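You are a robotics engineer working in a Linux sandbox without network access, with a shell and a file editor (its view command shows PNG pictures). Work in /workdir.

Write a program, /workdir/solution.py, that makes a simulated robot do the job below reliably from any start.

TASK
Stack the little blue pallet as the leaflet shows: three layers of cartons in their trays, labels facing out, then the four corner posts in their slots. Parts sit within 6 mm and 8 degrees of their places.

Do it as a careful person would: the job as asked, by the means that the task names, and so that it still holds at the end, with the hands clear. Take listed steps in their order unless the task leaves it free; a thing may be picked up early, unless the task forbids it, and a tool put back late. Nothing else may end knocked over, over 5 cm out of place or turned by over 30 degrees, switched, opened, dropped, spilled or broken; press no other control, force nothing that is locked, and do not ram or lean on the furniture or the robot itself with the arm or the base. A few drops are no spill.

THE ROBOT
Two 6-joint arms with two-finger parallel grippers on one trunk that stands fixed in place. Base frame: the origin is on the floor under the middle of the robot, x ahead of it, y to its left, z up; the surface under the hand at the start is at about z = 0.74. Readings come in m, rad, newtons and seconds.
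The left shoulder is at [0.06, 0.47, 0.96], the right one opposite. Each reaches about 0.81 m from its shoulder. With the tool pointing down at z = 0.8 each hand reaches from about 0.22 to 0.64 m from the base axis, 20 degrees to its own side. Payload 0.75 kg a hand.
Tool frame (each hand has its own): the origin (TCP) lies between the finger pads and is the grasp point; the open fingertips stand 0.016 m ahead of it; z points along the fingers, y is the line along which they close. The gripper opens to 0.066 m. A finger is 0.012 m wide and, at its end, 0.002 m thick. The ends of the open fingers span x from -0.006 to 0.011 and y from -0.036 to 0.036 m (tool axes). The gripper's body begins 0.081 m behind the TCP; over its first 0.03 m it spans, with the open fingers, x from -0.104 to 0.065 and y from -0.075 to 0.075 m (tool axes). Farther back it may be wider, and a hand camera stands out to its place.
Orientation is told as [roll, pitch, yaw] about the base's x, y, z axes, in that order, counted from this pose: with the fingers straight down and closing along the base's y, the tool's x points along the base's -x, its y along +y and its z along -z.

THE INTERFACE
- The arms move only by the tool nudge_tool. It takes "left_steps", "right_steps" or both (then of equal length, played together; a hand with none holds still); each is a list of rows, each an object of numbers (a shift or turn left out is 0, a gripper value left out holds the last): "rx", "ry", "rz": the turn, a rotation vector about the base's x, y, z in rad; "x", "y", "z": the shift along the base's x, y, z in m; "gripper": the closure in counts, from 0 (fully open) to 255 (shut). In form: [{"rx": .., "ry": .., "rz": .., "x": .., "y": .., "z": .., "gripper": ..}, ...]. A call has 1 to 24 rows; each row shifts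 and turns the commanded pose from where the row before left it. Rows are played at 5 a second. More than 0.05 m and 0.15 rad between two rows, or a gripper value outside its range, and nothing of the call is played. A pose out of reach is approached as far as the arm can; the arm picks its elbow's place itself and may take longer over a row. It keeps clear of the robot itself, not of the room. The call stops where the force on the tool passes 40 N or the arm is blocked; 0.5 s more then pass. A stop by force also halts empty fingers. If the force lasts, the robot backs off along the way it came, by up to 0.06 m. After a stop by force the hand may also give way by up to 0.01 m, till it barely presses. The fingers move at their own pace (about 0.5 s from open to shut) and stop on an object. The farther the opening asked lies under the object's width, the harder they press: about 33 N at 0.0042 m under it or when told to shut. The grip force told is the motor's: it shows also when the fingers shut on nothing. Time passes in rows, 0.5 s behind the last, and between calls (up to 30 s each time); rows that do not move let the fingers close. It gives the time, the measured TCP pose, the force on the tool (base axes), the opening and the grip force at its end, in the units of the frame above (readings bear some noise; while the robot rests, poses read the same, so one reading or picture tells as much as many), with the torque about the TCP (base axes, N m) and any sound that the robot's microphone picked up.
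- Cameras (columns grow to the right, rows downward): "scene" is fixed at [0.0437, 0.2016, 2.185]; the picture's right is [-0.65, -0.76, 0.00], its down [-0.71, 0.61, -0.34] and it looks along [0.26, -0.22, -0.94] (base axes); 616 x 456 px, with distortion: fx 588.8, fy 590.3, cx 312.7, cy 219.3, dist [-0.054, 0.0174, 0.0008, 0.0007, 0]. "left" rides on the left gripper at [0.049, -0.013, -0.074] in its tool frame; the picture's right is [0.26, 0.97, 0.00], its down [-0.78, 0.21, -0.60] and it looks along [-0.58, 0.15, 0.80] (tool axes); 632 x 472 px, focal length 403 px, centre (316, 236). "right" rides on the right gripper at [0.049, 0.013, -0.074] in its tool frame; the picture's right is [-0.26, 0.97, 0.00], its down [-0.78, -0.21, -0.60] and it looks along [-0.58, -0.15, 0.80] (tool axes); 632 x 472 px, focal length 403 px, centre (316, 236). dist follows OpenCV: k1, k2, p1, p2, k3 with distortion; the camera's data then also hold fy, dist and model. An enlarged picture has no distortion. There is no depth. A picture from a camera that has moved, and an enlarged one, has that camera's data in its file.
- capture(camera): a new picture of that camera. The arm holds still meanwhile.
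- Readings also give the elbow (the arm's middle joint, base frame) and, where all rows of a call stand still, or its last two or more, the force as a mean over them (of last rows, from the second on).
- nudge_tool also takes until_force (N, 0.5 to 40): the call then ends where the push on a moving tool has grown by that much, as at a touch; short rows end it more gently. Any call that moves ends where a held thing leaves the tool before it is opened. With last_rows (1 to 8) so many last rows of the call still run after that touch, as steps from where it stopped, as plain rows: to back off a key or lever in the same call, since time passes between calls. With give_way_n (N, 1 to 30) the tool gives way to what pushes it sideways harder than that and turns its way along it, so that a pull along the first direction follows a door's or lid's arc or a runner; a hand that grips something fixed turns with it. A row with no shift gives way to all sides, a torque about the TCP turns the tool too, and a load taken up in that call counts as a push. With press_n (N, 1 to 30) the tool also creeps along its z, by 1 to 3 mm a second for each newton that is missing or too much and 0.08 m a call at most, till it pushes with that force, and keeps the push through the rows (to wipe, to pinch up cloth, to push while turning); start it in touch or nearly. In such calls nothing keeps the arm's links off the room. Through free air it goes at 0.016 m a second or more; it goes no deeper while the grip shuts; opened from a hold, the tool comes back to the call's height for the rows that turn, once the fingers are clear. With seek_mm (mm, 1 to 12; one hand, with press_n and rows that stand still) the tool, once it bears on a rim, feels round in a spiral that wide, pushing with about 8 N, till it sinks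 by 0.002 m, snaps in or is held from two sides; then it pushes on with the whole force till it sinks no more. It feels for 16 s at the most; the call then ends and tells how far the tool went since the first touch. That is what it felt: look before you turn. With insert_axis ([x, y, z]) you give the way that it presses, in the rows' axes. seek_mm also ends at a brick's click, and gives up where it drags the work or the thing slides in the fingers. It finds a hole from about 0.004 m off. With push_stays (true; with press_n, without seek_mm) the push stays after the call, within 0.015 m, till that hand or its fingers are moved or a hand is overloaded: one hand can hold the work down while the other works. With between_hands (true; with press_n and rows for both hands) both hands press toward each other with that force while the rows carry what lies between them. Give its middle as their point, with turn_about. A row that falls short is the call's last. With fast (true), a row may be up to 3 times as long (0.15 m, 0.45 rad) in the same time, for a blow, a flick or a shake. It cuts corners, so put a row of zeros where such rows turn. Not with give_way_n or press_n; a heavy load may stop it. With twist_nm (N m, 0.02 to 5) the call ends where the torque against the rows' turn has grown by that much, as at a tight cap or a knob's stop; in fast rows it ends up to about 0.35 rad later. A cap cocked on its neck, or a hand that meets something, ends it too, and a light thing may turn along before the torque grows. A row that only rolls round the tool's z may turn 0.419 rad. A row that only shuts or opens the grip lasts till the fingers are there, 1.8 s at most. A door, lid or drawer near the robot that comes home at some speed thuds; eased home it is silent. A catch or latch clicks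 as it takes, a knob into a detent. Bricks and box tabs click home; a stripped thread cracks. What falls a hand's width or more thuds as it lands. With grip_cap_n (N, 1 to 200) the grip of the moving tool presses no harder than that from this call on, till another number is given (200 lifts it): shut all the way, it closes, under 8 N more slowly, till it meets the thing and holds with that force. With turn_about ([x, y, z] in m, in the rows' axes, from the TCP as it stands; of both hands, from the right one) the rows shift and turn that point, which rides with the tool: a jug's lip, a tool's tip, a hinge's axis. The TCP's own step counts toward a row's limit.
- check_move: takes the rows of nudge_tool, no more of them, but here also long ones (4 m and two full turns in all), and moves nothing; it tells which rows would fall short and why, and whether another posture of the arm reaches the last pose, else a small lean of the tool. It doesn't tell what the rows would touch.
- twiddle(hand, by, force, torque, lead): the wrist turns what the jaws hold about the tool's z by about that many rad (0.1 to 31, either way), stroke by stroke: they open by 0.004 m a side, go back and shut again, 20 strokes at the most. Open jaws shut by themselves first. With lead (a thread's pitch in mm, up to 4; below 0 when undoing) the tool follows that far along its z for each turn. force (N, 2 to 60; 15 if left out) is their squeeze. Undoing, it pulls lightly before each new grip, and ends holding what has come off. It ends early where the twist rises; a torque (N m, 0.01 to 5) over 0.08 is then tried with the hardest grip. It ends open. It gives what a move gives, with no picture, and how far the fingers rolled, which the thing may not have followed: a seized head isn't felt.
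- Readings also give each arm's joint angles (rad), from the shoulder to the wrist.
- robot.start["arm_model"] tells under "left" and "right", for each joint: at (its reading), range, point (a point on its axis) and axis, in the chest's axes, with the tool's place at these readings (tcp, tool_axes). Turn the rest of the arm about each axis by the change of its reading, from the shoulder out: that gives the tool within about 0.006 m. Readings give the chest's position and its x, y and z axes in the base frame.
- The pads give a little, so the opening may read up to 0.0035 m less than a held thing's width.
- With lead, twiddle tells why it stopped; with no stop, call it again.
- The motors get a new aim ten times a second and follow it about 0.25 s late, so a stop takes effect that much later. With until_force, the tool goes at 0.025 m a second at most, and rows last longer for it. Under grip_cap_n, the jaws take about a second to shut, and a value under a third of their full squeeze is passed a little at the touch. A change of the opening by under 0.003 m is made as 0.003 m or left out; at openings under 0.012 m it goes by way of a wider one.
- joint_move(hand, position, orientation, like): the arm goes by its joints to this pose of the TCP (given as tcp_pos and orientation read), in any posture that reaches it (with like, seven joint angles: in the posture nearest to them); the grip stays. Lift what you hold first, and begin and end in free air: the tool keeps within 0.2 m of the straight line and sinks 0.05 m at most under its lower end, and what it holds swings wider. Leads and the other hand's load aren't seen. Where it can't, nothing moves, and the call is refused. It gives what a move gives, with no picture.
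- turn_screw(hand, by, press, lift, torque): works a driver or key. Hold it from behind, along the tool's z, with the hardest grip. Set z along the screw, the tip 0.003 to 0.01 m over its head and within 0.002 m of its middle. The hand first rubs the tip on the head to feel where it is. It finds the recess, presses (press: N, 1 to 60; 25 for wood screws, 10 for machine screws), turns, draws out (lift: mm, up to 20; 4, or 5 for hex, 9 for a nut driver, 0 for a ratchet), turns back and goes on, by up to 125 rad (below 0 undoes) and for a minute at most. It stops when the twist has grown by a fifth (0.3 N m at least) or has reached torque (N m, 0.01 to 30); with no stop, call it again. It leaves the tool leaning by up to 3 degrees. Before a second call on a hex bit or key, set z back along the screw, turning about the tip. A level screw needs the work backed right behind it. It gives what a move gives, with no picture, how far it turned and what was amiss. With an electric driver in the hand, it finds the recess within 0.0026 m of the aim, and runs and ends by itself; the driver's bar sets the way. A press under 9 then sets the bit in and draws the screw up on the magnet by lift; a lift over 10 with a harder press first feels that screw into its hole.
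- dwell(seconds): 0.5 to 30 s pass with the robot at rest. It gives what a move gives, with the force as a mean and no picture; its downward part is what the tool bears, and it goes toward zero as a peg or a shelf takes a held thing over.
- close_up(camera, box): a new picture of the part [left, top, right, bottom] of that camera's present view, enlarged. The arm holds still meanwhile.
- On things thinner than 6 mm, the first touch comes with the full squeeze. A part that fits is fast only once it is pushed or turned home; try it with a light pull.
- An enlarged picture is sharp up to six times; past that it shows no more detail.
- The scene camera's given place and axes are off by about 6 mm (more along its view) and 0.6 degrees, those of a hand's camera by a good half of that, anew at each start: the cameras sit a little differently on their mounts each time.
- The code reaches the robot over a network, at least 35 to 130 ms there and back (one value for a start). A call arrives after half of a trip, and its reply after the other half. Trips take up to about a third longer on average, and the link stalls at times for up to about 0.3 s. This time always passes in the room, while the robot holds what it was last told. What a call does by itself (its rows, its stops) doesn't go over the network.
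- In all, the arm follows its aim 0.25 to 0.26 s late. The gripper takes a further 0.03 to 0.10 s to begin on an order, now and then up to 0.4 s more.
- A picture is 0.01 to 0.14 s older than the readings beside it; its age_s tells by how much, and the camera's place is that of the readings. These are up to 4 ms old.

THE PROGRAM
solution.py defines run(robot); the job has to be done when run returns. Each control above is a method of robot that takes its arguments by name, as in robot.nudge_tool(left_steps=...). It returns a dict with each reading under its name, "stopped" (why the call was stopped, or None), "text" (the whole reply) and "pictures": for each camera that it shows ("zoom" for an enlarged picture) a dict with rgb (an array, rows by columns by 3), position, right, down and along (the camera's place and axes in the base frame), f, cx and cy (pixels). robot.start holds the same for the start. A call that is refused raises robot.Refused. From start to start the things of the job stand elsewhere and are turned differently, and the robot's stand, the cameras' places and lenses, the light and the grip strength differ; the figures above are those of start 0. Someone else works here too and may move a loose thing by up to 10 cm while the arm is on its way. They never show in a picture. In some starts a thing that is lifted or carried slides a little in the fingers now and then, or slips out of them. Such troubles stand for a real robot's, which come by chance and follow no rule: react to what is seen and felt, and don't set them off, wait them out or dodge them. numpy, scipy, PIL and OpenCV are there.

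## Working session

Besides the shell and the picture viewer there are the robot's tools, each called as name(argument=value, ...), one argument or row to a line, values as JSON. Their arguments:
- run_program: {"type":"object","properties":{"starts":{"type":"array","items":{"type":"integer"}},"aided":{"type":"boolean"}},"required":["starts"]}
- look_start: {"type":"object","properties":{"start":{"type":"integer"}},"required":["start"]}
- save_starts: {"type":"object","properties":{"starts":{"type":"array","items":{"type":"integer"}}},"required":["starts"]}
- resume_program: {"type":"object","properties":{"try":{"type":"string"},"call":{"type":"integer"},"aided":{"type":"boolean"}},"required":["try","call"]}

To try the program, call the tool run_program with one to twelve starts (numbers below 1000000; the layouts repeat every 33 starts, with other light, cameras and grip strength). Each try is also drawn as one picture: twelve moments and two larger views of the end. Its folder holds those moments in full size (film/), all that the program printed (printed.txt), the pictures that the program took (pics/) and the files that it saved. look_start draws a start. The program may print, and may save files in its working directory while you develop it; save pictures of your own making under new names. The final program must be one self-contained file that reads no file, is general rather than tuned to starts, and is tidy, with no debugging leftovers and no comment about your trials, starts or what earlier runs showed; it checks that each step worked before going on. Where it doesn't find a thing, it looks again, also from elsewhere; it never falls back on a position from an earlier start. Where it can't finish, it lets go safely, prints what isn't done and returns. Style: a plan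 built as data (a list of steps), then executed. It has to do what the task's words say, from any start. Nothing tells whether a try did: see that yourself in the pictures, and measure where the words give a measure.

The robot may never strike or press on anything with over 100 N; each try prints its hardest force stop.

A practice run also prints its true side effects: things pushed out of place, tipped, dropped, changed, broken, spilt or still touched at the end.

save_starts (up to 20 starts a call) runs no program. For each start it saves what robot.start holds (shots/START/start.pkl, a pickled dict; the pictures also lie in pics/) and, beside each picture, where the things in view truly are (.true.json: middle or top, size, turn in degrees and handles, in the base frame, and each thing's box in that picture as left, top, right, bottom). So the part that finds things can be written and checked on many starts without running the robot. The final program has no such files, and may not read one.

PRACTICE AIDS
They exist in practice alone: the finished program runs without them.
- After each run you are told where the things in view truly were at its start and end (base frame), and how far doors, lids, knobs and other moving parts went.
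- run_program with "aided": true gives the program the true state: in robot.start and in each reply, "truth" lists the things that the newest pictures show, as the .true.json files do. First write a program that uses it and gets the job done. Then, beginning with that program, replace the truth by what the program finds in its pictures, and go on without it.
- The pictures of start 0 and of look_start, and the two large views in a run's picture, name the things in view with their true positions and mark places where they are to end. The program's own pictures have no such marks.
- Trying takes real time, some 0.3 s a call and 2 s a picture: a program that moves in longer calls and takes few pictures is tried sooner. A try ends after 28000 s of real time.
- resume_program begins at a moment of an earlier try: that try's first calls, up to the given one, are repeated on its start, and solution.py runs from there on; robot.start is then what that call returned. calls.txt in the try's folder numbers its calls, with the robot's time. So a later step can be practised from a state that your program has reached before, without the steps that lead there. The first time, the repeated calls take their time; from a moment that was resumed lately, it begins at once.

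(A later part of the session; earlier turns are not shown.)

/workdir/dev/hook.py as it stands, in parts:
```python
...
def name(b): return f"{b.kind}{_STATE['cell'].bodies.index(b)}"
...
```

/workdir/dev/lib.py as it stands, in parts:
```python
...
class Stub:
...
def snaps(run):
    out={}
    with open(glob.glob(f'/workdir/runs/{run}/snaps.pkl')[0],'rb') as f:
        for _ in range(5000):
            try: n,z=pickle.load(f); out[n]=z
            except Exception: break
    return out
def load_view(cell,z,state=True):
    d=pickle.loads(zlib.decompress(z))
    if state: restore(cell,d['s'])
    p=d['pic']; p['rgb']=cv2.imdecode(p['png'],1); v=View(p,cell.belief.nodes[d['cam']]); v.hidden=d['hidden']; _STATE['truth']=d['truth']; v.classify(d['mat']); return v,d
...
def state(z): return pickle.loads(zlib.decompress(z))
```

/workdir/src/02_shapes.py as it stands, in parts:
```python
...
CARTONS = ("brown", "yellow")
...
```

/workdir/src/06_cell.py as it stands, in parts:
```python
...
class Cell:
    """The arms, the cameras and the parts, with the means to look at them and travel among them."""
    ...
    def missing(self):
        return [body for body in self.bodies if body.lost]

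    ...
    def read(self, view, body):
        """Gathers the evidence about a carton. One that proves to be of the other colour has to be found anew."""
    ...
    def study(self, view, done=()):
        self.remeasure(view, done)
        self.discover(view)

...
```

```bash
cd /workdir; cat src/08_skills.py src/09_job.py
```

```text
# ---------------------------------------------------------------- handling the parts

IN_HAND = np.r_[np.array([0.8, 0.5, 0.8]) * MM, np.array([0.8, 1.2, 0.8]) * DEG]
SLIDE = np.r_[np.array([3, 0.5, 3]) * MM, np.array([1, 4, 1]) * DEG]
FLEX = np.r_[np.array([0.45, 0.08, 0.45]) * MM, np.array([0.45, 0.6, 0.15]) * DEG]
SPLAYS = [turn(Y, angle * DEG) @ turn(X, -angle * DEG) for angle in (1.2, 0.8, 0.4, 0)]
STACKED = {"post": doubt(1.2, 1.5, 1.2, 2), **dict.fromkeys(("tray", *CARTONS), doubt(1.5, 0.3, 0.25, 1.5))}
EARLY_TOUCH = 8 * MM
POKES = np.array([(0, 0)] * 3 + [radius * np.array([np.cos(2.4 * k), np.sin(2.4 * k)])
                                 for k, radius in enumerate(np.linspace(0.7, 2, 13))]) * MM


def foot(body):
    """The lower corners of a body, in its own frame."""
    corners = body.shape.corners()
    return corners[corners[:, Z] == 0]


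def pinch(body):
    """The frame of the fingertips, in that of the body between them."""
    return inverse(body.local) @ shift(*FINGERTIP)


def grips(arm):
    return arm.opening > max(arm.grasp.width - 5 * MM, 0.6 * MM)


class Handler:
    """Picks parts up and puts them down, looking before and after."""

    def __init__(self, cell, planner):
        self.cell, self.planner = cell, planner

    def pick(self, arm, body, grasp):
        cell, planned, arm.grasp = self.cell, body.pose(), grasp
        ready = arm.reach(planned @ grasp.tool @ STAND_OFF)
        cell.travel(arm, ready, grasp.opening)
        if not cell.look(arm, body):
            self.find(arm, body)
            cell.travel(arm, ready, grasp.opening)
        if apart(body.pose(), planned) > 0.02 or not self.planner.allows(arm, body, body.pose(), grasp):
            raise Setback(f"the {body.kind} has to be taken in another way")
        tool = body.pose() @ grasp.tool
        arm.settle(tool @ STAND_OFF, 6 * MM, tries=2)
        arm.glide([tool @ shift(z=-0.03), tool])
        askew = grasp.square is not grasp.tool
        if arm.settle(tool, 1.5 * MM, tries=3) > (8 if body.kind in CARTONS else 4) * MM:
            raise Setback(f"the fingers do not get round the {body.kind}")
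        if grasp.press:
            arm.glide(raised(tool, -grasp.press), GENTLE, free=False)
        arm.grip(0)
        if not grips(arm) or arm.opening > grasp.width + (18 if askew else 2) * MM:
            raise Setback(f"the fingers did not close on the {body.kind}")
        local = inverse(arm.pose()) @ body.pose()
        if not askew or arm.opening < grasp.width - 0.8 * MM:
            local = displace(twist_of(local @ grasp.tool) * [1, 0, 1, 0, 1, 0]) @ inverse(grasp.square)
        if body in cell.load() or body.stance() and apart(body.pose(), cell.pallet.pose()) < 0.2:
            self.jostle()
        body.attach(arm, local, np.zeros(6))
        body.loosen(IN_HAND * (4 if askew else 1), pinch(body))
        arm.held, body.strayed = body, False
        arm.glide(raised(arm.pose(), HANDLING[body.kind].hover))

    def find(self, arm, body):
        """Looks from farther off, and from several sides, for a part that does not show under the hand."""
        base, before = body.column()[-1], body.pose()
        for side in slanted_sides(arm, before)[:3]:
            if self.cell.inspect(arm, body, sides=[side]):
                return
            if base.lost or apart(body.pose(), before) > 0.01:
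                break
        else:
            self.cell.lose(body)
        raise Setback(f"the {body.kind} is not where it should be")

    def check_load(self, arm):
        """Measures how the load sits in the fingers, and what else shows. Returns the parts found."""
        cell, body, view = self.cell, arm.held, arm.photograph()
        if not grips(arm):
            raise Setback(f"the {body.kind} has slipped out of the fingers")
        found = []
        for slide in (FLEX, SLIDE, 2.5 * SLIDE)[:1 if body.kind == "tray" else 3]:
            if not found:
                body.loosen(slide, pinch(body))
                found += [body] * bool(cell.measure(view, body, max_reach=130))
        found += cell.review(view)
        cell.study(view, found)
        return found

    def holding(self, arm, target):
        """The tool pose that puts the load at a target."""
        return target @ inverse(arm.held.local)

    def bring(self, arm, target, tolerance, tries=4):
        """Moves the load until its foot is within a tolerance of a pose."""
        arm.settle(self.holding(arm, target), tolerance, carry(arm.held.local, foot(arm.held)), tries)

    def offsets(self, arm, target):
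        return carry(arm.held.pose(), foot(arm.held)) - carry(target, foot(arm.held))

    def sink(self, arm, target, press=0.0):
        """Moves the load gently down to a pose, or a little past it; tells how high above the pose it stays."""
        arm.glide(self.holding(arm, raised(target, -press)), GENTLE, free=False)
        return self.offsets(arm, target)[:, Z].mean()

    def lower(self, arm, target, tolerances=()):
        """Brings the load all but to rest, anew for each tolerance that it misses; tells how high it stays."""
        for tolerance in (*tolerances, np.inf):
            for press in (0,) if arm.held.kind == "post" else (0, 2 * MM, 4 * MM):
                height = self.sink(arm, target, press)
                if height < 1.5 * MM:
                    break
            if height > 1.5 * MM or norm(self.offsets(arm, target)[:, :2], axis=1).max() < tolerance:
                return height
            arm.glide(raised(arm.pose(), 0.003), GENTLE)

    def land(self, arm, target, tolerances=()):
        """Lowers the load; if it touches down early, does so again to that height, so that the arm is not strained."""
        height = self.lower(arm, target, tolerances)
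        if 1.5 * MM < height < EARLY_TOUCH:
            arm.glide(raised(arm.pose(), 0.004), GENTLE)
            self.lower(arm, raised(target, height), tolerances)
        if height > EARLY_TOUCH:
            raise Setback(f"something is under the {arm.held.kind}")

    def release(self, arm, support, target):
        """Opens the fingers, draws back and looks at the part."""
        body = arm.held
        resting = target if body.kind == "post" and support else levelled(body.pose(), target)
        if body.kind == "tray" and support:
            resting = support.nearest_twin(resting)
        arm.grip(arm.grasp.opening)
        arm.held = None
        if support is None:
            body.attach(None, resting, ON_TABLE)
        else:
            body.attach(support, inverse(support.pose()) @ resting, STACKED[body.kind])
        arm.glide(arm.pose() @ STAND_OFF)
        if not self.cell.look(arm, body):
            self.find(arm, body)

    def check_room(self, arm, target):
        if not self.planner.allows(arm, arm.held, target, present_grasp(arm.held)):
            raise Setback(f"the hand has no room with the {arm.held.kind} held like this")

    def set_down(self, arm, spot):
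        self.check_room(arm, spot)
        self.cell.travel(arm, arm.reach(self.holding(arm, raised(spot, HANDLING[arm.held.kind].hover))))
        self.check_load(arm)
        self.check_room(arm, spot)
        self.bring(arm, raised(spot, 0.008), 3 * MM, 2)
        self.land(arm, spot)
        self.release(arm, None, spot)

    def let_go(self, arm):
        """The last resort: lowers the load until it meets something, and opens the fingers."""
        for _ in range(40):
            if self.sink(arm, raised(arm.held.pose(), -0.008)) > 0.005:
                break
        arm.grip(min(arm.opening + 0.014, WIDE_OPEN))
        self.cell.lose(arm.held)
        arm.held = None
        arm.glide(arm.pose() @ STAND_OFF)

    def jostle(self, force=1.0):
        """Allows for the pallet and its top layer having been nudged."""
        self.cell.pallet.loosen(force * doubt(0.3, 0, 0, 0.15))
        for body in self.cell.top_layer():
            body.loosen(force * doubt(0.5, 0.05, 0.05, 0.4))

    def approach(self, arm, target):
        """Carries the load to above the stack, so that the stack shows beside it, and checks both."""
        body, tool = arm.held, self.holding(arm, target)
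        side = np.sign(0.01 * HANDS[arm.hand] - body.local[Y, 3])
        across = (self.cell.pallet.pose() - tool @ shift(y=0.03 * side))[:2, 3]
        poses = np.array([shift(*share * across, height) @ tool for share, height in grid((1, 0.7, 0.3, 0), (0.1, 0.07))])
        joints, reached = arm.solve(poses)
        reached &= self.cell.clearance(arm, joints, self.cell.obstacles()) > 0.012
        for goal in joints[reached][::3]:
            self.cell.travel(arm, goal)
            found = self.check_load(arm)
            if any(part is not body for part in found):
                break
        else:
            if reached.any():
                raise Setback("the stack does not show where it should be")
        self.check_room(arm, target)

    def stack_tray(self, arm, support, seat):
        def goal(height):
            return self.cell.pallet.pose() @ raised(seat, height)

        self.approach(arm, goal(0))
        self.cell.travel(arm, arm.reach(self.holding(arm, goal(0.04))))
        arm.glide(self.holding(arm, goal(0.008)))
        self.check_load(arm)
        try:
            self.land(arm, goal(0), np.array([0.7, 0.8, 0.9, 1.1, 1.4]) * MM)
        finally:
            self.jostle()
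        self.release(arm, support, goal(0))

    def stack_carton(self, arm, tray, seat):
        """Comes down outside the neighbours, moves in to pass the tray's rim, and sets the carton down."""
        carton, local = arm.held, raised(seat, -tray.seat()[Z, 3])

        def goal(height, outward=0.0):
            return tray.pose() @ shift(*outward * np.sign(seat[:2, 3]), height) @ local

        self.approach(arm, goal(0))
        self.cell.travel(arm, arm.reach(self.holding(arm, goal(0.052, 0.006))))
        arm.glide([self.holding(arm, goal(height, 0.006)) for height in (0.045, 0.021)])
        for inward in (1.2 * MM, 2.8 * MM, 4.5 * MM):
            if carton not in self.check_load(arm):
                raise Setback("the carton does not sit in the fingers as it should")
            self.bring(arm, goal(0.018, -inward), 1.5 * MM, 3)
            if self.sink(arm, goal(0.005, -inward)) < 3.5 * MM and self.lower(arm, goal(0), [2 * MM]) < 4 * MM:
                self.jostle()
                return self.release(arm, tray, goal(0))
            arm.glide(raised(arm.pose(), 0.012))
            self.jostle(4)
        raise Setback("the carton does not go down")

    def insert_post(self, arm, pallet, seat):
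        """Pokes in a widening ring until the foot goes into its slot. The top leans away from the trays meanwhile."""
        post = arm.held

        def goal(height, aside=(0.0, 0.0), splay=SPLAYS[-1]):
            return pallet.pose() @ seat @ shift(*aside, (DECK - SLOT_FLOOR) * MM + height) @ splay

        def widest_splay(slack):
            return first(splay for splay in SPLAYS
                         if self.planner.allows(arm, post, goal(-0.022, splay=splay), present_grasp(post), slack))

        for pokes in np.array_split(POKES, 3):
            ready = [goal(0.011, (out, out), splay) for out in (0.012, 0.008, 0.004, 0.002) for splay in SPLAYS[::3]]
            self.cell.travel(arm, arm.reach(*(self.holding(arm, pose) for pose in ready)))
            found = self.check_load(arm)
            splay = first(map(widest_splay, (0.002, 0.006)))
            if post not in found or len(found) < 2 or splay is None:
                raise Setback("the post cannot be lined up with its slot")
            if any(self.poke(arm, functools.partial(goal, aside=aside, splay=splay)) for aside in pokes):
                self.sink(arm, pallet.pose() @ seat, 0.002)
                self.jostle()
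                return self.release(arm, pallet, pallet.pose() @ seat)
        raise Setback("the post does not find its slot")

    def poke(self, arm, goal):
        """Lines a post's foot up by eye and tries whether it goes in; lifts it again if not."""
        for _ in range(3):
            self.bring(arm, goal(0.004), 0.6 * MM, 2)
            self.check_load(arm)
            if norm(self.offsets(arm, goal(0)).mean(0)[:2]) < 0.8 * MM:
                break
        if self.sink(arm, goal(0), 0.005) < -0.002 and self.sink(arm, goal(0), 0.013) < -0.008:
            return True
        arm.glide(raised(arm.pose(), 0.004 - min(self.offsets(arm, goal(0))[:, Z].mean(), 0)), GENTLE)
        self.jostle()
        self.check_load(arm)
        return False

    def drag(self, stroke):
        """Presses the fingertips lightly on top of a body and draws it along."""
        cell, (_, arm, body, tools, opening) = self.cell, stroke
        start = body.pose()
        cell.travel(arm, arm.reach(raised(tools[0], 0.04)), max(opening, 0.04))
        if not cell.look(arm, body):
            self.find(arm, body)
            cell.travel(arm, arm.reach(raised(tools[0], 0.04)), max(opening, 0.04))
        if apart(body.pose(), start) > 0.012:
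            raise Setback(f"the {body.kind} is not where it was")
        tools = shift(*(body.pose() - start)[:3, 3]) @ tools
        arm.glide(raised(tools[0], 0.012), opening=opening)
        arm.glide([raised(tools[0], 0.004), raised(tools[0], -DRAG_PRESS)], free=False)
        arm.glide(raised(tools, -DRAG_PRESS), 0.012, free=False)
        body.attach(None, shift(*(arm.pose() - tools[0])[:2, 3]) @ body.pose(), doubt(10, 0.3, 0.15, 12))
        arm.rise(0.04)
        if not cell.inspect(arm, body, 0.28):
            cell.lose(body)
            raise Setback(f"the {body.kind} did not follow the hand")


# ---------------------------------------------------------------- the job

Slot = namedtuple("Slot", "kind pose under")
Step = namedtuple("Step", "name action slot")
LAYERS = (("brown", 1), ("yellow", -1), ("brown", 1))
ATTEMPTS, SEARCHES = 8, 4


def poses_for(body, slot):
    """The ways in which a body may sit in a slot; a carton has its label on the slot's +y side."""
    quarters = range(4) if body.kind == "tray" else [2 * (body.kind in CARTONS and body.label < 0)]
    return [slot.pose @ turn(Z, k * QUARTER) for k in quarters]


def misfit(body, slot):
    """How far a stacked body's middle is from its place, and by what angle it is turned."""
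    middle = shift(*body.shape.corners().mean(0))
    twists = [twist_of(inverse(pose @ middle) @ body.seat() @ middle) for pose in poses_for(body, slot)]
    return min(((norm(twist[:3]), norm(twist[3:])) for twist in twists), key=lambda pair: pair[1])


def fits(body, slot, leeway):
    """Whether a body sits well: neatly with no leeway, just within the job's measure with a leeway of 1."""
    distance, angle = misfit(body, slot)
    overhang = np.abs(carry(body.seat(), foot(body))[:, :2]).max() - body.shape.high[:, X].max()
    return (distance < (3.6 + 2 * leeway) * MM and angle < (4 + 3.5 * leeway) * DEG
            and (body.kind != "tray" or overhang < (1.1 + 2.9 * leeway) * MM))


class Job:
    """The steps of the plan. Each one looks at the state of things first, so it can be begun again."""

    def __init__(self, robot, slots):
        self.cell, self.slots = Cell(robot), slots
        self.planner = Planner(self.cell)
        self.handler = Handler(self.cell, self.planner)
        self.calibrated, self.placings = [], {id(slot): 0 for slot in slots}

    def take_stock(self):
        cell = self.cell
        cell.survey_from_above()
        for arm in 2 * list(cell.arms.values()):
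            if arm not in self.calibrated:
                self.calibrated += [arm] * cell.calibrate(arm)
            if arm not in self.calibrated:
                cell.sweep()
        cell.sweep()
        if cell.pallet.lost or len(self.calibrated) < len(cell.arms):
            raise Setback("the pallet is not to be seen")

    def account_for_all(self):
        self.cell.glance()
        if any(not body.searches for body in self.cell.missing()):
            self.cell.search()
        if self.cell.pallet.lost:
            self.cell.pallet.searches = 0
            raise Setback("the pallet is not to be seen")

    def set_aside(self, moves):
        move = first_move(moves)
        if isinstance(move, Stroke):
            return self.handler.drag(move)
        with self.planner.trying(move):
            self.handler.pick(move.arm, move.body, move.grasp)
            self.handler.set_down(move.arm, move.target)

    def fetch_pallet(self):
        cell, planner = self.cell, self.planner
        self.account_for_all()
        planner.choose_way()
        for _ in range(10):
            blockers = planner.blockers(planner.way)
            if not blockers:
                break
            self.set_aside(planner.stop_over(body) for body in blockers)
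            self.account_for_all()
        if planner.blockers(planner.way) != []:
            raise Setback("the pallet's way is not clear")
        for goal in (planner.way[len(planner.way) // 2 - 1], planner.way[-1]):
            for _ in range(4):
                if apart(cell.pallet.pose(), goal) > 0.014:
                    self.handler.drag(first_move([planner.stroke(cell.pallet, goal)]))
        if apart(cell.pallet.pose(), planner.way[-1]) > 0.025:
            raise Setback("the pallet does not come")
        planner.way = []

    def occupant(self, slot):
        near = [body for body in self.cell.load() if body.kind == slot.kind and misfit(body, slot)[0] < 0.025]
        return near[0] if near else None

    def holds(self, slot, leeway=1.0):
        return slot is None or self.occupant(slot) is not None and fits(self.occupant(slot), slot, leeway)

    def in_the_way(self, slot):
        """What has to come off the pallet before a slot can be worked on, in that order."""
        load, seated = self.cell.load(), [self.occupant(other) for other in self.slots]
        posts = [body for body in load if body.kind == "post"]
        above = [body for body in load if "post" not in (body.kind, slot.kind) and body is not self.occupant(slot)
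                 and body.seat()[Z, 3] > slot.pose[Z, 3] + 1.5 * MM]
        lifts_tray = "tray" in [slot.kind] + [body.kind for body in above]
        return posts * lifts_tray + [body for body in load if body in above or body not in seated]

    def fill(self, slot):
        """Gets a part of the right kind into a slot, by way of the table if no single move does it."""
        cell, planner = self.cell, self.planner
        for _ in range(20):
            if self.holds(slot, min(self.placings[id(slot)] / 8, 1)) or not self.holds(slot.under):
                return
            self.account_for_all()
            move = first(map(self.tidying, cell.astray()))
            if move or self.in_the_way(slot):
                self.set_aside([move or planner.stop_over(self.in_the_way(slot)[0])])
                continue
            loose = [body for body in cell.present(cell.load()) if body.kind == slot.kind]
            loose.sort(key=lambda body: apart(body.pose(), cell.pallet.pose()))
            choice = [self.occupant(slot)] if self.occupant(slot) else loose
            targets = {body: [cell.pallet.pose() @ pose for pose in poses_for(body, slot)] for body in choice}
            moves = [planner.direct(body, targets[body]) for body in choice]
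            move = cheapest([m._replace(cost=m.cost + 12 * apart(m.body.pose(), cell.pallet.pose())) for m in moves if m])
            if not choice:
                if all(body.searches >= SEARCHES for body in cell.missing()):
                    raise GiveUp(f"no {slot.kind} is to be found")
                cell.search()
                raise Setback(f"no {slot.kind} is to be found")
            if move is None:
                self.bring_nearer(choice, targets)
            elif not move.body.is_read():
                if not cell.read_label(move.body) and not move.body.lost:
                    self.set_aside([planner.stop_over(move.body)])
            else:
                self.place(move, slot)
        raise Setback(f"no {slot.kind} stays in its place")

    def tidying(self, body):
        """The best move that rights a part or takes it from where the stack would come to block it, or None."""
        planner, read = self.planner, self.cell.read_label(body)
        if body.lost:
            return None
        body.strayed = False
        if body.stance():
            return planner.righting(body) or planner.draw_in(body)
        if read and planner.outlook(body, (), 0)(body.pose()) < 20:
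            return None
        return planner.stop_over(body) or planner.draw_in(body)

    def bring_nearer(self, choice, targets):
        """Carries one of some parts to a better place, or else draws it nearer, or else clears the way to it."""
        carrying = (self.planner.stop_over(body, targets[body]) for body in choice if not body.stance())
        self.set_aside(itertools.chain(carrying, map(self.planner.draw_in, choice), map(self.planner.make_room, choice)))

    def place(self, move, slot):
        cell, handler = self.cell, self.handler
        seat = inverse(cell.pallet.pose()) @ move.target
        support = cell.pallet if slot.under is None else self.occupant(slot.under)
        put = {"tray": handler.stack_tray, "post": handler.insert_post}.get(slot.kind, handler.stack_carton)
        with self.planner.trying(move):
            handler.pick(move.arm, move.body, move.grasp)
            put(move.arm, support, seat)
        self.placings[id(slot)] += 1
        cell.survey_stack(move.arm)

    def recover(self):
        """Gets the hands empty and up after a setback, finds what has dropped, and sees whether the stack has suffered."""
        cell = self.cell
        for arm in cell.arms.values():
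            dropped = arm.held if arm.held is not None and not grips(arm) else None
            if dropped:
                cell.lose(dropped)
                dropped.upside, arm.held = 0.0, None
            if arm.held is None and arm.opening < 0.055:
                arm.grip(min(arm.opening + 0.014, WIDE_OPEN))
            cell.disengage(arm)
            if dropped:
                cell.track_down(dropped)
            elif arm.held is not None:
                self.handler.set_down(arm, first_move([self.planner.stop_over(arm.held)]).target)
        if cell.load():
            cell.survey_stack(self.planner.builder)

    def stand_clear(self):
        self.cell.park_both()

    def withdraw(self):
        """Ends safely when the job cannot be finished."""
        with contextlib.suppress(Setback, self.cell.robot.Refused):
            self.recover()
        for arm in self.cell.arms.values():
            if arm.held is not None:
                self.handler.let_go(arm)
        self.stand_clear()


def make_plan():
    plan = [Step("find the parts", Job.take_stock, None), Step("draw the pallet within reach", Job.fetch_pallet, None)]
    tray = None
    for layer, (colour, mirror) in enumerate(LAYERS):
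        floor = (DECK + layer * (TRAY_FLOOR + CARTON_HEIGHT)) * MM
        tray = Slot("tray", shift(z=floor), tray)
        plan.append(Step(f"tray {layer + 1}", Job.fill, tray))
        for k in range(4):
            pose = turn(Z, -mirror * k * QUARTER) @ shift(mirror * 23 * MM, 43 * MM, floor + TRAY_FLOOR * MM)
            plan.append(Step(f"carton {k + 1} of layer {layer + 1}", Job.fill, Slot(colour, pose, tray)))
    for corner in range(4):
        plan.append(Step(f"post {corner + 1}", Job.fill, Slot("post", post_seat(corner, 76, SLOT_FLOOR), None)))
    return plan + [Step("stand clear", Job.stand_clear, None)]


def carry_out(job, step):
    trouble = None
    for _ in range(ATTEMPTS):
        try:
            if trouble is not None:
                job.recover()
            return step.action(job, *[step.slot] * (step.slot is not None))
        except (Setback, job.cell.robot.Refused, np.linalg.LinAlgError) as setback:
            trouble = setback
    raise GiveUp(trouble)


def run(robot):
    plan = make_plan()
    job, done = Job(robot, [step.slot for step in plan if step.slot]), 0
    try:
        for _ in range(3 * len(plan)):
            carry_out(job, plan[done])
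            done = next((k for k in range(done + 1) if not job.holds(plan[k].slot)), done + 1)
            if done == len(plan):
                print("The pallet is stacked.")
                return
        raise GiveUp("the stack keeps shifting")
    except GiveUp as reason:
        print(f"Stopped because {reason}. Not done: {', '.join(step.name for step in plan[done:])}.")
    with contextlib.suppress(Setback, robot.Refused):
        job.withdraw()
```

```bash
cd /workdir; cat tmp/col.py; echo ------; cat dev/lib.py; echo ------; cat dev/sim.py; echo -----; cat dev/simall.sh; cat dev/build.py
```

```text
exec(open('/workdir/dev/lib.py').read())
D={**pickle.load(open('tmp/hue0.pkl','rb')),**pickle.load(open('tmp/hue1.pkl','rb'))}
import builtins
log=lambda *a:None
for run in sorted(D)[int(sys.argv[1])::2]:
    S=snaps(run); cell=Cell(Stub(int(run.split('start')[1]))); _STATE['cell']=cell; lost=[]
    ol=cell.lose; cell.lose=lambda b:(lost.append('%s@%d'%(name(b),n)),ol(b))
    for n in range(1,9):
        d=state(S[n])
        if d['cam']!=8: break
        v,d=load_view(cell,S[n],False); cell.study(v)
    print(run,n,'missing',[name(b) for b in cell.missing()],'lost',lost,'colour',' '.join('%.1f'%b.colour for b in cell.bodies if b.kind in CARTONS),flush=True)
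------
import glob,pickle,json,os,zlib,sys,time
os.environ['OMP_NUM_THREADS']='1'
for _f in sorted(glob.glob('/workdir/src/*.py')): exec(compile(open(_f).read(),_f,'exec'))
exec(open('/workdir/dev/hook.py').read())
class Stub:
    class Refused(Exception): pass
    def __init__(s,start): s.start=pickle.load(open(f'/workdir/shots/{start%33}/start.pkl','rb'))
def layout(s):
    th={}
    for c in ['scene','left','right']:
        for t in json.load(open(f'/workdir/shots/{s}/pics/000_{c}.true.json'))['things']: th[(t['name'],tuple(t['centre']))]=t
    return list(th.values())
def snaps(run):
    out={}
    with open(glob.glob(f'/workdir/runs/{run}/snaps.pkl')[0],'rb') as f:
        for _ in range(5000):
            try: n,z=pickle.load(f); out[n]=z
            except Exception: break
    return out
def load_view(cell,z,state=True):
    d=pickle.loads(zlib.decompress(z))
    if state: restore(cell,d['s'])
    p=d['pic']; p['rgb']=cv2.imdecode(p['png'],1); v=View(p,cell.belief.nodes[d['cam']]); v.hidden=d['hidden']; _STATE['truth']=d['truth']; v.classify(d['mat']); return v,d
def undistorted(p):
    K=np.array([[p['f'],0,p['cx']-.5],[0,p['fy'],p['cy']-.5],[0,0,1]]); K2=K.copy(); K2[1,1]=p['f']
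    return dict(p,rgb=cv2.undistort(p['rgb'],K,np.array(p['dist'],float),None,K2))
def keeps(run):
    out=[]
    with open(f'/workdir/runs/{run}/keep.pkl','rb') as f:
        for _ in range(500):
            try: c,z=pickle.load(f); out.append((c,pickle.loads(zlib.decompress(z))))
            except Exception: break
    return out
def state(z): return pickle.loads(zlib.decompress(z))
------
# offline: run the real job logic on true layouts with ideal handling, without the robot
exec(open('/workdir/dev/lib.py').read())
racks=pickle.load(open('/workdir/tmp/racks.pkl','rb'))
def true_cell(s,cell=None,noise=0,rng=None):
    cell=cell or Cell(Stub(s)); _STATE['cell']=cell
    L={}
    for t in layout(s): L[(t['name'],round(t['centre'][0],2),round(t['centre'][1],2))]=t
    v=View(undistorted(cell.scene_picture),cell.overhead); v.classify(v.mat_tint())
    C=[t for t in L.values() if 'carton' in t['name']]; ys=[]
    G=v.detect('pallet')+v.detect('tray')+v.detect('brown')+v.detect('yellow'); pairs=[]
    for g in G:
        t=min(L.values(),key=lambda t:norm(t['centre'][:2]-g[:2,3])); pairs.append(g[:2,3]-t['centre'][:2])
    off=np.median(pairs,0)
    for t in C:
        P=carry(upright(*(t['centre'][:2]+off),t['yaw']*DEG),grid((-30,-15,0,15,30),(-15,-9,9,15),(40,))*MM); px=v.project(P)[0]
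        y,b=v.lookup(v.colours['yellow'],px).sum(),v.lookup(v.colours['brown'],px).sum(); ys.append((y-b)/(y+b+2)-t['centre'][1])
    yel=set(np.argsort(ys)[-4:])
    for t in L.values():
        kind='pallet' if 'pallet' in t['name'] else 'tray' if 'tray' in t['name'] else 'yellow' if C.index(t) in yel else 'brown'
        b=[b for b in cell.missing() if b.kind==kind]
        if not b: print('extra',t); continue
        b=b[0]; b.lost=False; b.local=upright(*t['centre'][:2],t['yaw']*DEG); b.label=-3
    for b,k in((cell.rack,'rack'),(cell.leaflet,'leaflet')):
        b.local=flattened(racks[s%33][k]); b.lost=False
    if cell.leaflet.local[0,3]<.5: cell.leaflet.local=upright(.71,0.03,0)
    return cell
def tag(arm,b,g): return f"{arm.hand[0]}{name(b)[0]}{name(b)[-2:].lstrip('wnyt')}{'R' if g.rough else ''}"
OUT=[]
class Ideal(Handler):
    def pick(s,arm,b,g):
        s.tag=tag(arm,b,g); arm.grasp=g; arm.reading=arm.reach(b.pose()@g.tool@STAND_OFF); b.attach(arm,inverse(g.square),np.zeros(6)); arm.held=b
    def put(s,arm,parent,pose,mark):
        b=arm.held; arm.held=None; b.attach(parent,pose if parent is None else inverse(parent.pose())@pose,np.zeros(6)); OUT.append(mark+s.tag); arm.reading=PARKED
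    def set_down(s,arm,spot): s.put(arm,None,spot,'~')
    def stack_tray(s,arm,sup,seat): s.put(arm,sup,s.cell.pallet.pose()@seat,'')
    stack_carton=insert_post=stack_tray
    def drag(s,st):
        d=(st.tools[-1]-st.tools[0])[:3,3]; d*=1-.006/norm(d); st.body.local=shift(*d)@st.body.local
        OUT.append(f"DRAG-{st.arm.hand[0]}-{name(st.body)}({norm(d)*1000:.0f}mm,side{abs(d@st.body.local[:3,1])/norm(d):.1f},tilt{lean(st.tools[0]@DOWN)/DEG:.0f})" if st.body.kind!='pallet' else '>')
def simulate(s,prepare=None):
    t0=time.time(); OUT.clear(); plan=make_plan(); job=Job(Stub(s),[p.slot for p in plan if p.slot]); cell=true_cell(s,job.cell)
    job.handler=Ideal(cell,job.planner); job.account_for_all=lambda:0; cell.survey_stack=lambda a:0
    for a in cell.arms.values(): a.reading=PARKED
    if prepare: prepare(cell)
    try:
        for p in plan[1:-1]: p.action(job,*[p.slot]*(p.slot is not None))
    except (Setback,GiveUp) as e: OUT.append(f'STUCK {p.name}: {e}')
    g=cell.pallet.pose(); print(s,'lost%d'%len(cell.missing()),'r%.3f'%apart(g,SHOULDERS['right']),*[o for o in OUT if o[0] in '~>DSl' or 'R' in o],'n',len(OUT),'t%.0f'%(time.time()-t0),flush=True)
    return job
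if __name__=='__main__':
    for s in eval(sys.argv[1]): simulate(s)
-----
#!/bin/bash
cd /workdir; timeout 550 python dev/sim.py "range(0,33,2)" > tmp/sa.txt 2>&1 &
timeout 550 python dev/sim.py "range(1,33,2)" > tmp/sb.txt 2>&1; wait; cat tmp/sa.txt tmp/sb.txt | sort -n
import sys,glob
src=''.join(open(f).read() for f in sorted(glob.glob('/workdir/src/*.py')))
if sys.argv[1]!='final':
    src+=open('/workdir/dev/hook.py').read()+open('/workdir/dev/wraps.py').read()+open('/workdir/dev/'+sys.argv[1]+'.py').read()
compile(src,'solution.py','exec'); open('/workdir/solution.py','w').write(src); print(len(src.splitlines()),'lines')
```

```bash
cd /workdir; cat dev/hook.py; echo ------; cat dev/wraps.py; echo -----; cat dev/full.py; echo ----; cat dev/exp_slip.py; echo ----; cat dev/show.sh
```

```text
# ======== development hook (never in the final program)
import threading as _th, os as _os, sys as _sys, faulthandler as _fh, pickle as _pk, time as _time, types as _types, zlib as _zl, traceback as _tb
np.set_printoptions(precision=2,suppress=True,linewidth=220)
def _dog(seconds):
    def bite():
        log('WATCHDOG'); 
        try: _fh.dump_traceback(file=_LOG)
        except Exception: pass
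        print('WATCHDOG',flush=True); _os._exit(3)
    t=_th.Timer(seconds,bite); t.daemon=True; t.start()
_LOG=None; _STATE=dict(clock=0,calls=0,pics=0,truth=None,cell=None,view=None,draw=None)
def log(*a):
    if _LOG: print('%6.1f c%d'%(_STATE['clock'],_STATE['calls']),*a,file=_LOG,flush=True)
    else: print(*a)
def name(b): return f"{b.kind}{_STATE['cell'].bodies.index(b)}"
def mmdeg(T): return twist_of(T)/doubt(1,1,1,1)
class _Robot:
    def __init__(s,r): s._r=r; s.start=r.start; s.Refused=r.Refused
    def __getattr__(s,k):
        f=getattr(s._r,k)
        def call(**kw):
            r=f(**kw); _STATE['calls']+=1; _STATE['clock']=r.get('clock',_STATE['clock'])
            if r.get('truth'): _STATE['truth']=r['truth']
            if r.get('stopped'): log('STOPPED',r['stopped'],r['text'][:500])
            elif 'sound' in r.get('text','') or 'thud' in r.get('text',''): log('SOUND',r['text'][-300:])
            for p in r.get('pictures',{}).values(): _STATE['pic']=p
            _STATE['reply']=r
            return r
        return call
def snapshot(cell):
    idx={id(n):i for i,n in enumerate(cell.belief.nodes)}; out=[]
    for n in cell.belief.nodes:
        d={k:v for k,v in n.__dict__.items() if k not in('belief','robot','mount','camera','parent','held')}
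        d['parent']=idx.get(id(n.parent)); 
        if isinstance(n,Arm): d['held']=idx.get(id(n.held)); d['grasp']=None if n.grasp is None else tuple(n.grasp)
        out.append(d)
    return dict(nodes=out,P=cell.belief.covariance.astype(np.float64),mat=cell.mat_tint,clock=_STATE['clock'],calls=_STATE['calls'])
def restore(cell,s):
    N=cell.belief.nodes
    for n,d in zip(N,s['nodes']):
        n.__dict__.update(d); n.parent=None if d['parent'] is None else N[d['parent']]
        if 'held' in d: n.held=None if d['held'] is None else N[d['held']]; n.grasp=Grasp(*d['grasp']) if d.get('grasp') else None
    cell.belief.covariance=s['P'].copy(); cell.mat_tint=s['mat']
def _flush():
    v=_STATE['view']
    if v is not None and v._n:
        cv2.imwrite('v%03d.jpg'%v._n,v._im,[1,80]); _STATE['view']=None
def _install(files=True):
    ci=Cell.__init__
    def init(s,robot): ci(s,robot); _STATE['cell']=s
    Cell.__init__=init
    vc=View.classify
    def classify(v,mat):
        vc(v,mat)
        if files: _flush()
        _STATE['pics']+=1; v._n=_STATE['pics']; _STATE['view']=v
        im=v.rgb[:,:,::-1].copy(); im[v.hidden>0]=(im[v.hidden>0]*.7+[60,0,0]).astype(np.uint8); v._im=cv2.resize(im,None,fx=1.5,fy=1.5,interpolation=cv2.INTER_CUBIC)
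        c=_STATE['cell']; cam=c.belief.nodes.index(v.camera)
        log('VIEW',v._n,'cam',{3:'left',7:'right'}.get(cam,'scene'))
        if files:
            p={k:x for k,x in _STATE['pic'].items() if k!='rgb'}; p['png']=cv2.imencode('.png',v.rgb)[1]
            with open('snaps.pkl','ab') as f: _pk.dump((v._n,_zl.compress(_pk.dumps(dict(s=snapshot(c),cam=cam,pic=p,hidden=v.hidden,mat=mat,truth=_STATE['truth'])),1)),f)
    View.classify=classify
    cm=Cell.match
    def match(s,view,body,guess=None,max_reach=60):
        m=cm(s,view,body,guess,max_reach)
        if m is not None and hasattr(view,'_im'):
            ok=m.share>.55 and m.length>.04 and (m.support>.2 or body.in_hand()); S=view.edge_samples(body.shape,m.pose,s.scene([body]))
            if S is not None:
                for p in view.project(carry(m.pose,S.points))[0]: cv2.circle(view._im,tuple(np.round((p*1.5+.25)*8).astype(int).tolist()),9,(0,255,0) if ok else (0,0,255),-1,shift=3)
            log('   ',name(body).ljust(9),'ok' if ok else 'NO','sh %.2f su %.2f L %3d chi %4.1f'%(m.share,m.support,m.length/MM,m.surprise),mmdeg(inverse(body.pose())@m.pose))
        elif max_reach==60: log('   ',name(body),'no match')
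        return m
    Cell.match=match
    si=Setback.__init__
    def sinit(s,*a): si(s,*a); log('SETBACK',*a); _STATE['sb']=_STATE.get('sb',0)+1
    Setback.__init__=sinit
def report(cell):
    tr=_STATE['truth'] or []
    for b in cell.bodies:
        s=''
        if tr and not b.lost and b.kind not in('post','rack','leaflet'):
            t=min(tr,key=lambda t:norm(b.centre()-t['centre'])); s=f"err {(b.centre()-t['centre'])/MM} yaw {wrap(heading(b.pose())/DEG-t['yaw'],360/b.shape.symmetry):.1f}"
            if b.kind in CARTONS: s+=' label %.1f %s'%(b.label,'ok' if b.label*np.cos(heading(b.pose())-t['yaw']*DEG)<0 else 'WRONG' if b.label else '?')
        log(name(b).ljust(9),'LOST' if b.lost else '',b.centre()*1000,'%.1f'%(heading(b.pose())/DEG),s)
    for a in cell.arms.values():
        P=cell.belief.covariance
        log(a.hand,'off',a.offsets/DEG,'base',mmdeg(inverse(SHOULDERS[a.hand])@a.parent.local),'mount',mmdeg(inverse(camera_mount(a.hand))@a.mount.local),'lag',a.extra_lag.ravel()/DEG)
def devrun(robot,body,seconds):
    global _LOG
    _LOG=open('log.txt','w'); _dog(seconds); _install(); _STATE['truth']=robot.start.get('truth'); t=_time.time()
    try: body(_Robot(robot))
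    except Exception: log(_tb.format_exc()); print(_tb.format_exc()[-600:])
    _flush()
    if _STATE['cell']: report(_STATE['cell'])
    print('real %.0f s, cpu %.0f s, %d pictures'%(_time.time()-t,_time.process_time(),_STATE['pics']))
------
_run=run
def _wrap(cls,fn,before=None,after=None):
    f=getattr(cls,fn)
    def g(s,*a,**k):
        if before: before(s,*a,**k)
        r=f(s,*a,**k)
        if after: after(s,r,*a,**k)
        return r
    setattr(cls,fn,g)
def _gd(g): return 'tilt %.0f %s'%(lean(g.tool@DOWN)/DEG,'ROUGH' if g.rough else '')
_wrap(Handler,'pick',lambda s,arm,b,g:log('PICK',arm.hand,name(b),np.round(b.centre()[:2],2),_gd(g)),lambda s,r,arm,b,g:log('  gap %.1f'%(arm.opening/MM)))
_wrap(Handler,'set_down',lambda s,arm,t:log('SETDOWN',np.round(t[:2,3],2)))
_wrap(Handler,'sink',None,lambda s,r,arm,t,*a:log('    sink %.1f'%(r/MM),(s.offsets(arm,t).mean(0)@t[:3,:2])/MM))
_wrap(Cell,'survey_stack',None,lambda s,r,arm:log('  stack',*['%s%s'%(name(b),np.round([b.seat()[0,3]/MM,b.seat()[1,3]/MM,wrap(heading(b.seat()),QUARTER)/DEG],1)) for b in s.top_layer()]))
_wrap(Cell,'lose',lambda s,b:log('LOSE',name(b)))
_wrap(Handler,'release',lambda s,arm,p,t:_STATE.update(b=arm.held),lambda s,r,arm,p,t:log('  released',name(_STATE['b']),mmdeg(inverse(p.pose()@_STATE.get('pl',np.eye(4)) if 0 else t)@_STATE['b'].pose())))
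_wrap(Handler,'drag',lambda s,st:log('DRAG',st.arm.hand,name(st.body),st.body.centre()[:2]*1000,(st.tools[-1]-st.tools[0])[:2,3]*1000,'tilt %.0f'%(lean(st.tools[0]@DOWN)/DEG)),lambda s,r,st:log('DRAGGED',st.body.centre()[:2]*1000))
_wrap(Cell,'search',lambda s:log('SEARCH',[name(b) for b in s.missing()]),lambda s,r:log('SEARCHED',[name(b) for b in s.missing()]))
_wrap(Cell,'adopt',None,lambda s,r,v,b,g:log('ADOPT',name(b),r,g[:2,3]) if _STATE['pics']>8 else 0)

def _tr(b):
    tr=_STATE['truth'] or []
    if b.lost or not tr: return '%s %s st%d'%(name(b),'LOST' if b.lost else '',b.stance())
    t=min(tr,key=lambda t:norm(b.centre()-t['centre']))
    return '%s st%d at %s up %s lab %.1f/%.1f | true %s off %.0f tilt %.0f'%(name(b),b.stance(),np.round(b.centre(),3),b.pose()[2,:3],b.label,b.upside,t['name'][:8],norm(b.centre()-t['centre'])/MM,t['tilt'])
_wrap(Cell,'track_down',lambda s,b:log('TRACK',name(b)),lambda s,r,b:log('TRACKED',_tr(b)))
_wrap(Body,'turn_over',lambda b:b.kind!='post' and log('TURNOVER',name(b)))
_tp=traced_pose
def traced_pose(*a):
    r=_tp(*a); log('  traced %.2f'%r[0],len(a[0]),'views'); return r
-----
_co=carry_out
def _keep(job):
    with open('keep.pkl','ab') as f: _pk.dump((_STATE['calls'],_zl.compress(_pk.dumps(dict(s=snapshot(job.cell),step=_STATE['step'])),1)),f)
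def carry_out(job,step):
    _STATE['job']=job; _STATE['step']=step.name; _keep(job); log('STEP',step.name); _co(job,step)
def _summary():
    job=_STATE['job']; out=[]
    for sl in job.slots:
        b=job.occupant(sl)
        out.append('-' if b is None else '%s%.1f'%(b.kind[0],misfit(b,sl)[0]/MM))
    print('worst',max([o[1:] for o in out]),'placed',sum(o!='-' for o in out),'| setbacks',_STATE.get('sb',0)); log('SUMMARY',*out)
def body(robot):
    try: _run(robot)
    finally: _summary()
def run(robot): devrun(robot,body,2900)
----
exec_full=None
class _Slipper:
    def __init__(s,r):
        s._r=r; s.start=r.start; s.Refused=r.Refused; s.rng=np.random.default_rng(int(abs(r.start['left_tcp_pos'][0]*r.start['right_force'][0])*1e7)+1); s.last=None; s.n=0
    def __getattr__(s,k): return getattr(s._r,k)
    def nudge_tool(s,**kw):
        key,=kw; rows=kw[key]; cell=_STATE['cell']; arm=cell.arms[key[:-6]]
        if arm.held is None: s.last=None
        far=sum(norm([r.get(a,0) for a in 'xyz']) for r in rows)
        if arm.held is not None and len(rows)>=7 and far>.1 and s.n<3:
            p=(.11 if s.last is None else .03)*(1.3 if arm.held.kind!='post' else 1); s.last=arm.held
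            if s.rng.random()<p:
                n=min(len(rows)-1,int(s.rng.integers(3,8))); s.n+=1
                s._r.nudge_tool(**{key:rows[:n]}); s._r.nudge_tool(**{key:[dict(gripper=float(max(0,(66-arm.opening/MM-12)/.26)))]})
                r=s._r.nudge_tool(**{key:[dict(gripper=255)]}); arm.read(r); log('DROP',name(arm.held),arm.held.centre()); _STATE.setdefault('drops',[]).append(arm.held.kind[0])
                return dict(r,stopped='forced slip')
        return s._r.nudge_tool(**kw)
_co=carry_out
def _keep(job):
    with open('keep.pkl','ab') as f: _pk.dump((_STATE['calls'],_zl.compress(_pk.dumps(dict(s=snapshot(job.cell),step=_STATE['step'])),1)),f)
def carry_out(job,step):
    _STATE['job']=job; _STATE['step']=step.name; _keep(job); log('STEP',step.name); _co(job,step)
def _summary():
    job=_STATE['job']; out=[]
    for sl in job.slots:
        b=job.occupant(sl)
        out.append('-' if b is None else '%s%.1f'%(b.kind[0],misfit(b,sl)[0]/MM))
    print('worst',max([o[1:] for o in out]),'placed',sum(o!='-' for o in out),'| setbacks',_STATE.get("sb",0),"drops",*_STATE.get("drops",[])); log('SUMMARY',*out)
def body(robot):
    try: _run(_Slipper(robot))
    finally: _summary()
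def run(robot): devrun(robot,body,2900)
----
#!/bin/bash
# show.sh run start [from to]: the main events of a log
awk -v a=${3:-0} -v b=${4:-99999} '$1>=a && $1<=b' /workdir/runs/$1_start$2/log.txt | grep -v -E '^ *[0-9.]+ c[0-9]+     |VIEW|  gap|^ *[0-9.]+ c[0-9]+ (pallet0|leaflet1|rack2|tray[0-9]|yellow[0-9]|brown[0-9]+|post[0-9]+|left|right) ' | cut -c1-${W:-120}
```

```bash
cd /workdir; sed -i 's/b.label=-3$/b.label=-3; b.colour=3/' dev/sim.py; cat > tmp/col.py <<'E'
exec(open('/workdir/dev/lib.py').read())
log=lambda *a:None
for run in sys.argv[1:]:
    S=snaps(run); cell=Cell(Stub(int(run.split('start')[1]))); _STATE['cell']=cell; lost=[]
    ol=cell.lose; cell.lose=lambda b:(lost.append('%s@%d'%(name(b),n)),ol(b))
    for n in range(1,9):
        d=state(S[n])
        if d['cam']!=8: break
        v,d=load_view(cell,S[n],n==1); cell.study(v)
    print(run,n,'missing',[name(b) for b in cell.missing()],'lost',lost,'colour',' '.join('%.1f'%b.colour for b in cell.bodies if b.kind in CARTONS),flush=True)
E
timeout 300 python tmp/col.py 030_start2600 024_start501 030_start2704 030_start2670; ls runs | grep -E '^0(2[4-9]|3)' | tr '\n' ' '
```

```text
030_start2600 8 missing [] lost ['brown13@3', 'brown14@3'] colour 3.0 1.7 2.0 1.3 1.7 4.0 2.5 1.6 0.9 0.6 0.8 1.7
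024_start501 8 missing ['pallet0'] lost ['brown17@2', 'brown16@3'] colour 2.9 3.5 3.1 2.3 5.7 4.3 3.3 2.3 4.5 4.1 1.2 1.2
030_start2704 5 missing [] lost [] colour 1.6 1.5 0.4 1.7 1.0 0.9 1.7 1.8 1.6 1.8 1.8 1.8
030_start2670 5 missing [] lost [] colour 1.0 0.8 1.0 0.8 1.5 1.0 1.5 0.9 1.0 1.0 0.9 1.3
024_start462 024_start501 024_start545 024_start576 024_start596 024_start631 024_start678 024_start714 024_start751 024_start770 024_start820 024_start828 025_start1029 025_start1071 025_start1091 025_start1126 025_start1180 025_start1199 025_start1249 025_start1284 025_start1300 025_start1340 025_start1384 025_start990 026_start1651 026_start1688 026_start1723 026_start1757 026_start1792 026_start1827 026_start1862 026_start1897 026_start1933 026_start1970 026_start2006 026_start2042 027_start2100 027_start2103 027_start2106 027_start2109 027_start2112 027_start2115 027_start2118 027_start2121 027_start2124 027_start2127 027_start2130 027_start2134 028_start2100 028_start2103 028_start2106 028_start2109 028_start2112 028_start2115 029_start2200 029_start2202 029_start2205 029_start2207 029_start2210 029_start2211 029_start2214 029_start2217 029_start2220 029_start2223 029_start2226 029_start2229 030_start2310 030_start2347 030_start2382 030_start2422 030_start2457 030_start2492 030_start2528 030_start2564 030_start2600 030_start2635 030_start2670 030_start2704 031_start2492 031_start2564 
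```

```bash
cd /workdir; bash dev/simall.sh | cut -c1-170; python dev/build.py full
```

```text
0 lost0 r0.489 ~rb10 ~rb15 > ~lt3 DRAG-r-yellow6(142mm,side0.9,tilt35) ~lt5 ~lb14 ~lb13 ~lb12 ~rp18R ~rp21R n 30 t12
1 lost0 r0.476 ~rb11 ~rb16 > ~lt3 ~lt5 ~lb14 ~lb15 ~lb12 ~lb13 n 28 t13
2 lost0 r0.466 ~rb10 ~rb11 > > ~lt3 ~ry6 ~lt5 ~lb16 ~lb15 ~lb12 ~lb13 ~rp21R n 31 t10
3 lost0 r0.477 ~rb10 ~rb11 ~rb15 > > ~lb17 ~lt3 ~ry6R ~lt5 ~lb16 ~lb14 ~lb13 ~lb12 n 32 t14
4 lost0 r0.503 ~ry8 ~rb16 ~lb17 > ~lb10R ~lt3 ~ry6R ~lt5 ~lb14 ~lb13 ~lb12 ~lb12 ~lb15 n 32 t22
5 lost0 r0.468 ~rt4 ~ry8 ~ry9 > ~lb16 ~lt3 ~lt5 ~lb14 ~lb15 ~lb13 ~lb12 ~rp21R n 31 t10
6 lost0 r0.476 ~rb10 ~rb11 ~rb15 > > ~lb17 ~lt3 ~ry9R ~rp18R ~rp21R ~rp19 ~ry8R ~lt5 ~lb16 ~lb14 ~lb13 ~lb12 n 36 t14
7 lost0 r0.489 ~rb11 > ~lb17 ~lb16 ~lt3 ~lt5 ~lb15 ~lb14 ~lb13 ~lb12 ~rp21R n 30 t18
8 lost0 r0.477 ~rb11 ~rb16 > > ~lb15 ~lb14 ~lt3 ~lt5 ~rb10R ~lb17 ~lb13 ~lb12 n 31 t13
9 lost0 r0.465 ~rb10 ~rb11 > ~lb17 ~lt3 ~lt5 ~lb14 ~lb15 ~lb13 ~lb12 n 29 t11
10 lost0 r0.465 ~rt4 ~ry9 ~rb10 ~rb11 > ~lb15 ~lt3 ~lt5 ~lb17 ~lb14 ~lb12 ~lb13 n 31 t13
11 lost0 r0.491 ~ry8 ~rb11 > ~lb16 ~rb10R ~lt3 ~ry9R ~lt5 ~lb15 ~lb14 ~lb13 ~lb12 n 31 t17
12 lost0 r0.476 ~rb11 ~rb16 > ~lb17 ~lt3 ~lt5 ~lb14 ~lb15 ~lb13 ~lb12 ~rp18R ~rp21R n 31 t12
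13 lost0 r0.465 ~rt4 ~ry8 ~ry9 ~rb10 ~rb11 ~rb17 > ~lb16 ~lt3 ~lt5 ~lb15 ~lb14 ~lb12 ~lb13 ~rp18R ~rp21R n 35 t13
14 lost0 r0.477 ~ry9 ~rb10 > > ~lb17 ~lb14 ~lt3 ~ry8R ~lt5 ~lb15 ~lb12 ~lb13 n 31 t12
15 lost0 r0.476 ~rt4 ~rb10 ~rb11 ~rb16 > ~lt3 ~lt5 ~lb14 ~lb15 ~lb13 ~lb12 ~rp19R ~rp18R ~rp20R ~rp21R n 34 t11
16 lost0 r0.476 ~rb10 ~rb11 ~rb15 > > ~lb16 ~lt3 ~lt5 ~lb17 ~lb14 ~lb13 ~lb12 n 31 t13
17 lost0 r0.479 ~rt4 ~ry9 ~rb10 ~rb11 ~rb16 > ~lb12 ~lt3 ~ry6R ~lt5 ~lb17 ~lb15 ~lb14 ~lb13 ~rp21R n 34 t17
18 lost0 r0.479 ~rt4 ~ry7 ~ry9 ~rb10 ~rb11 ~rb17 > ~lb16 ~lt3 ~ry6R ~lt5 ~lb14 ~lb15 ~lb13 ~lb12 n 34 t15
19 lost0 r0.476 ~ry6 ~rb10 ~rb14 > ~lt3 ~lt5 ~lb15 ~lb11 ~lb12 ~rp18R ~rp21R n 30 t12
20 lost0 r0.491 ~rb10 ~rb11 ~rb16 > ~lb17 ~lt3 ~ry9 ~lt5 ~lb14 ~lb15 ~lb13 ~lb12 n 31 t19
21 lost0 r0.476 ~ry6 ~rb11 ~rb15 > > ~lb10R ~lb17 ~lt3 ~lt5 ~lb16 ~lb14 ~lb12 ~lb13 n 32 t12
22 lost0 r0.465 ~rb11 ~rb17 > ~ry6 ~lt5 ~lb15 ~lb16 ~lb12 n 27 t12
23 lost0 r0.500 ~rt4 ~ry8 ~rb10 ~rb11 ~rb16 > ~lb17 ~lt3 ~lt5 ~lb14 ~lb15 ~lb12 ~lb13 n 32 t18
24 lost0 r0.489 ~rb10 ~rb11 ~rb16 > ~lt3 ~lt5 ~lb14 ~lb15 ~lb13 ~lb12 n 29 t11
25 lost0 r0.477 ~rb10 ~rb11 ~rb17 > ~lt3 ~ry6R ~ry7R ~lt5 ~lb14 ~lb16 ~lb13 ~lb12 n 31 t12
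26 lost0 r0.497 ~rt4 ~rb10 ~rb11 > ~lb16 ~lt3 ~ry8 ~lt5 ~lb14 ~lb15 ~lb12 ~lb13 n 31 t12
27 lost0 r0.468 ~rt4 ~ry8 ~rb10 > ~lt3 ~lt5 ~lb16 ~lb17 ~lb12 ~lb13 n 29 t9
28 lost0 r0.477 ~rb15 > ~lt3 ~ry6R ~lt5 ~lb16 ~lb14 ~lb17 ~lb12 ~rp21R n 29 t16
29 lost0 r0.465 ~rt4 ~ry6 ~rb10 ~rb14 > ~lt3 ~ry9 ~lt5 ~lb16 ~lb15 ~lb11 ~lb12 ~rp18R ~rp21R n 33 t11
30 lost0 r0.480 ~ry9 ~rb10R ~rb11 > > ~lb17 ~lb16R ~lt3 ~ry8R ~lt5 ~lb14 ~lb15 ~lb12 ~lb13 n 33 t13
31 lost0 r0.476 ~ry6 ~rb10 ~rb13 ~rb17 > > ~lb16 ~lt3 ~lt5 ~lb14R ~lb15 ~lb12 ~lb11 ~rp18R n 33 t13
32 lost0 r0.466 ~ry9 ~rb11 > ~lb16 ~lb17 ~lt3 ~lt5 ~lb14 ~lb15 ~lb12 ~lb13 n 30 t9
2514 lines
```

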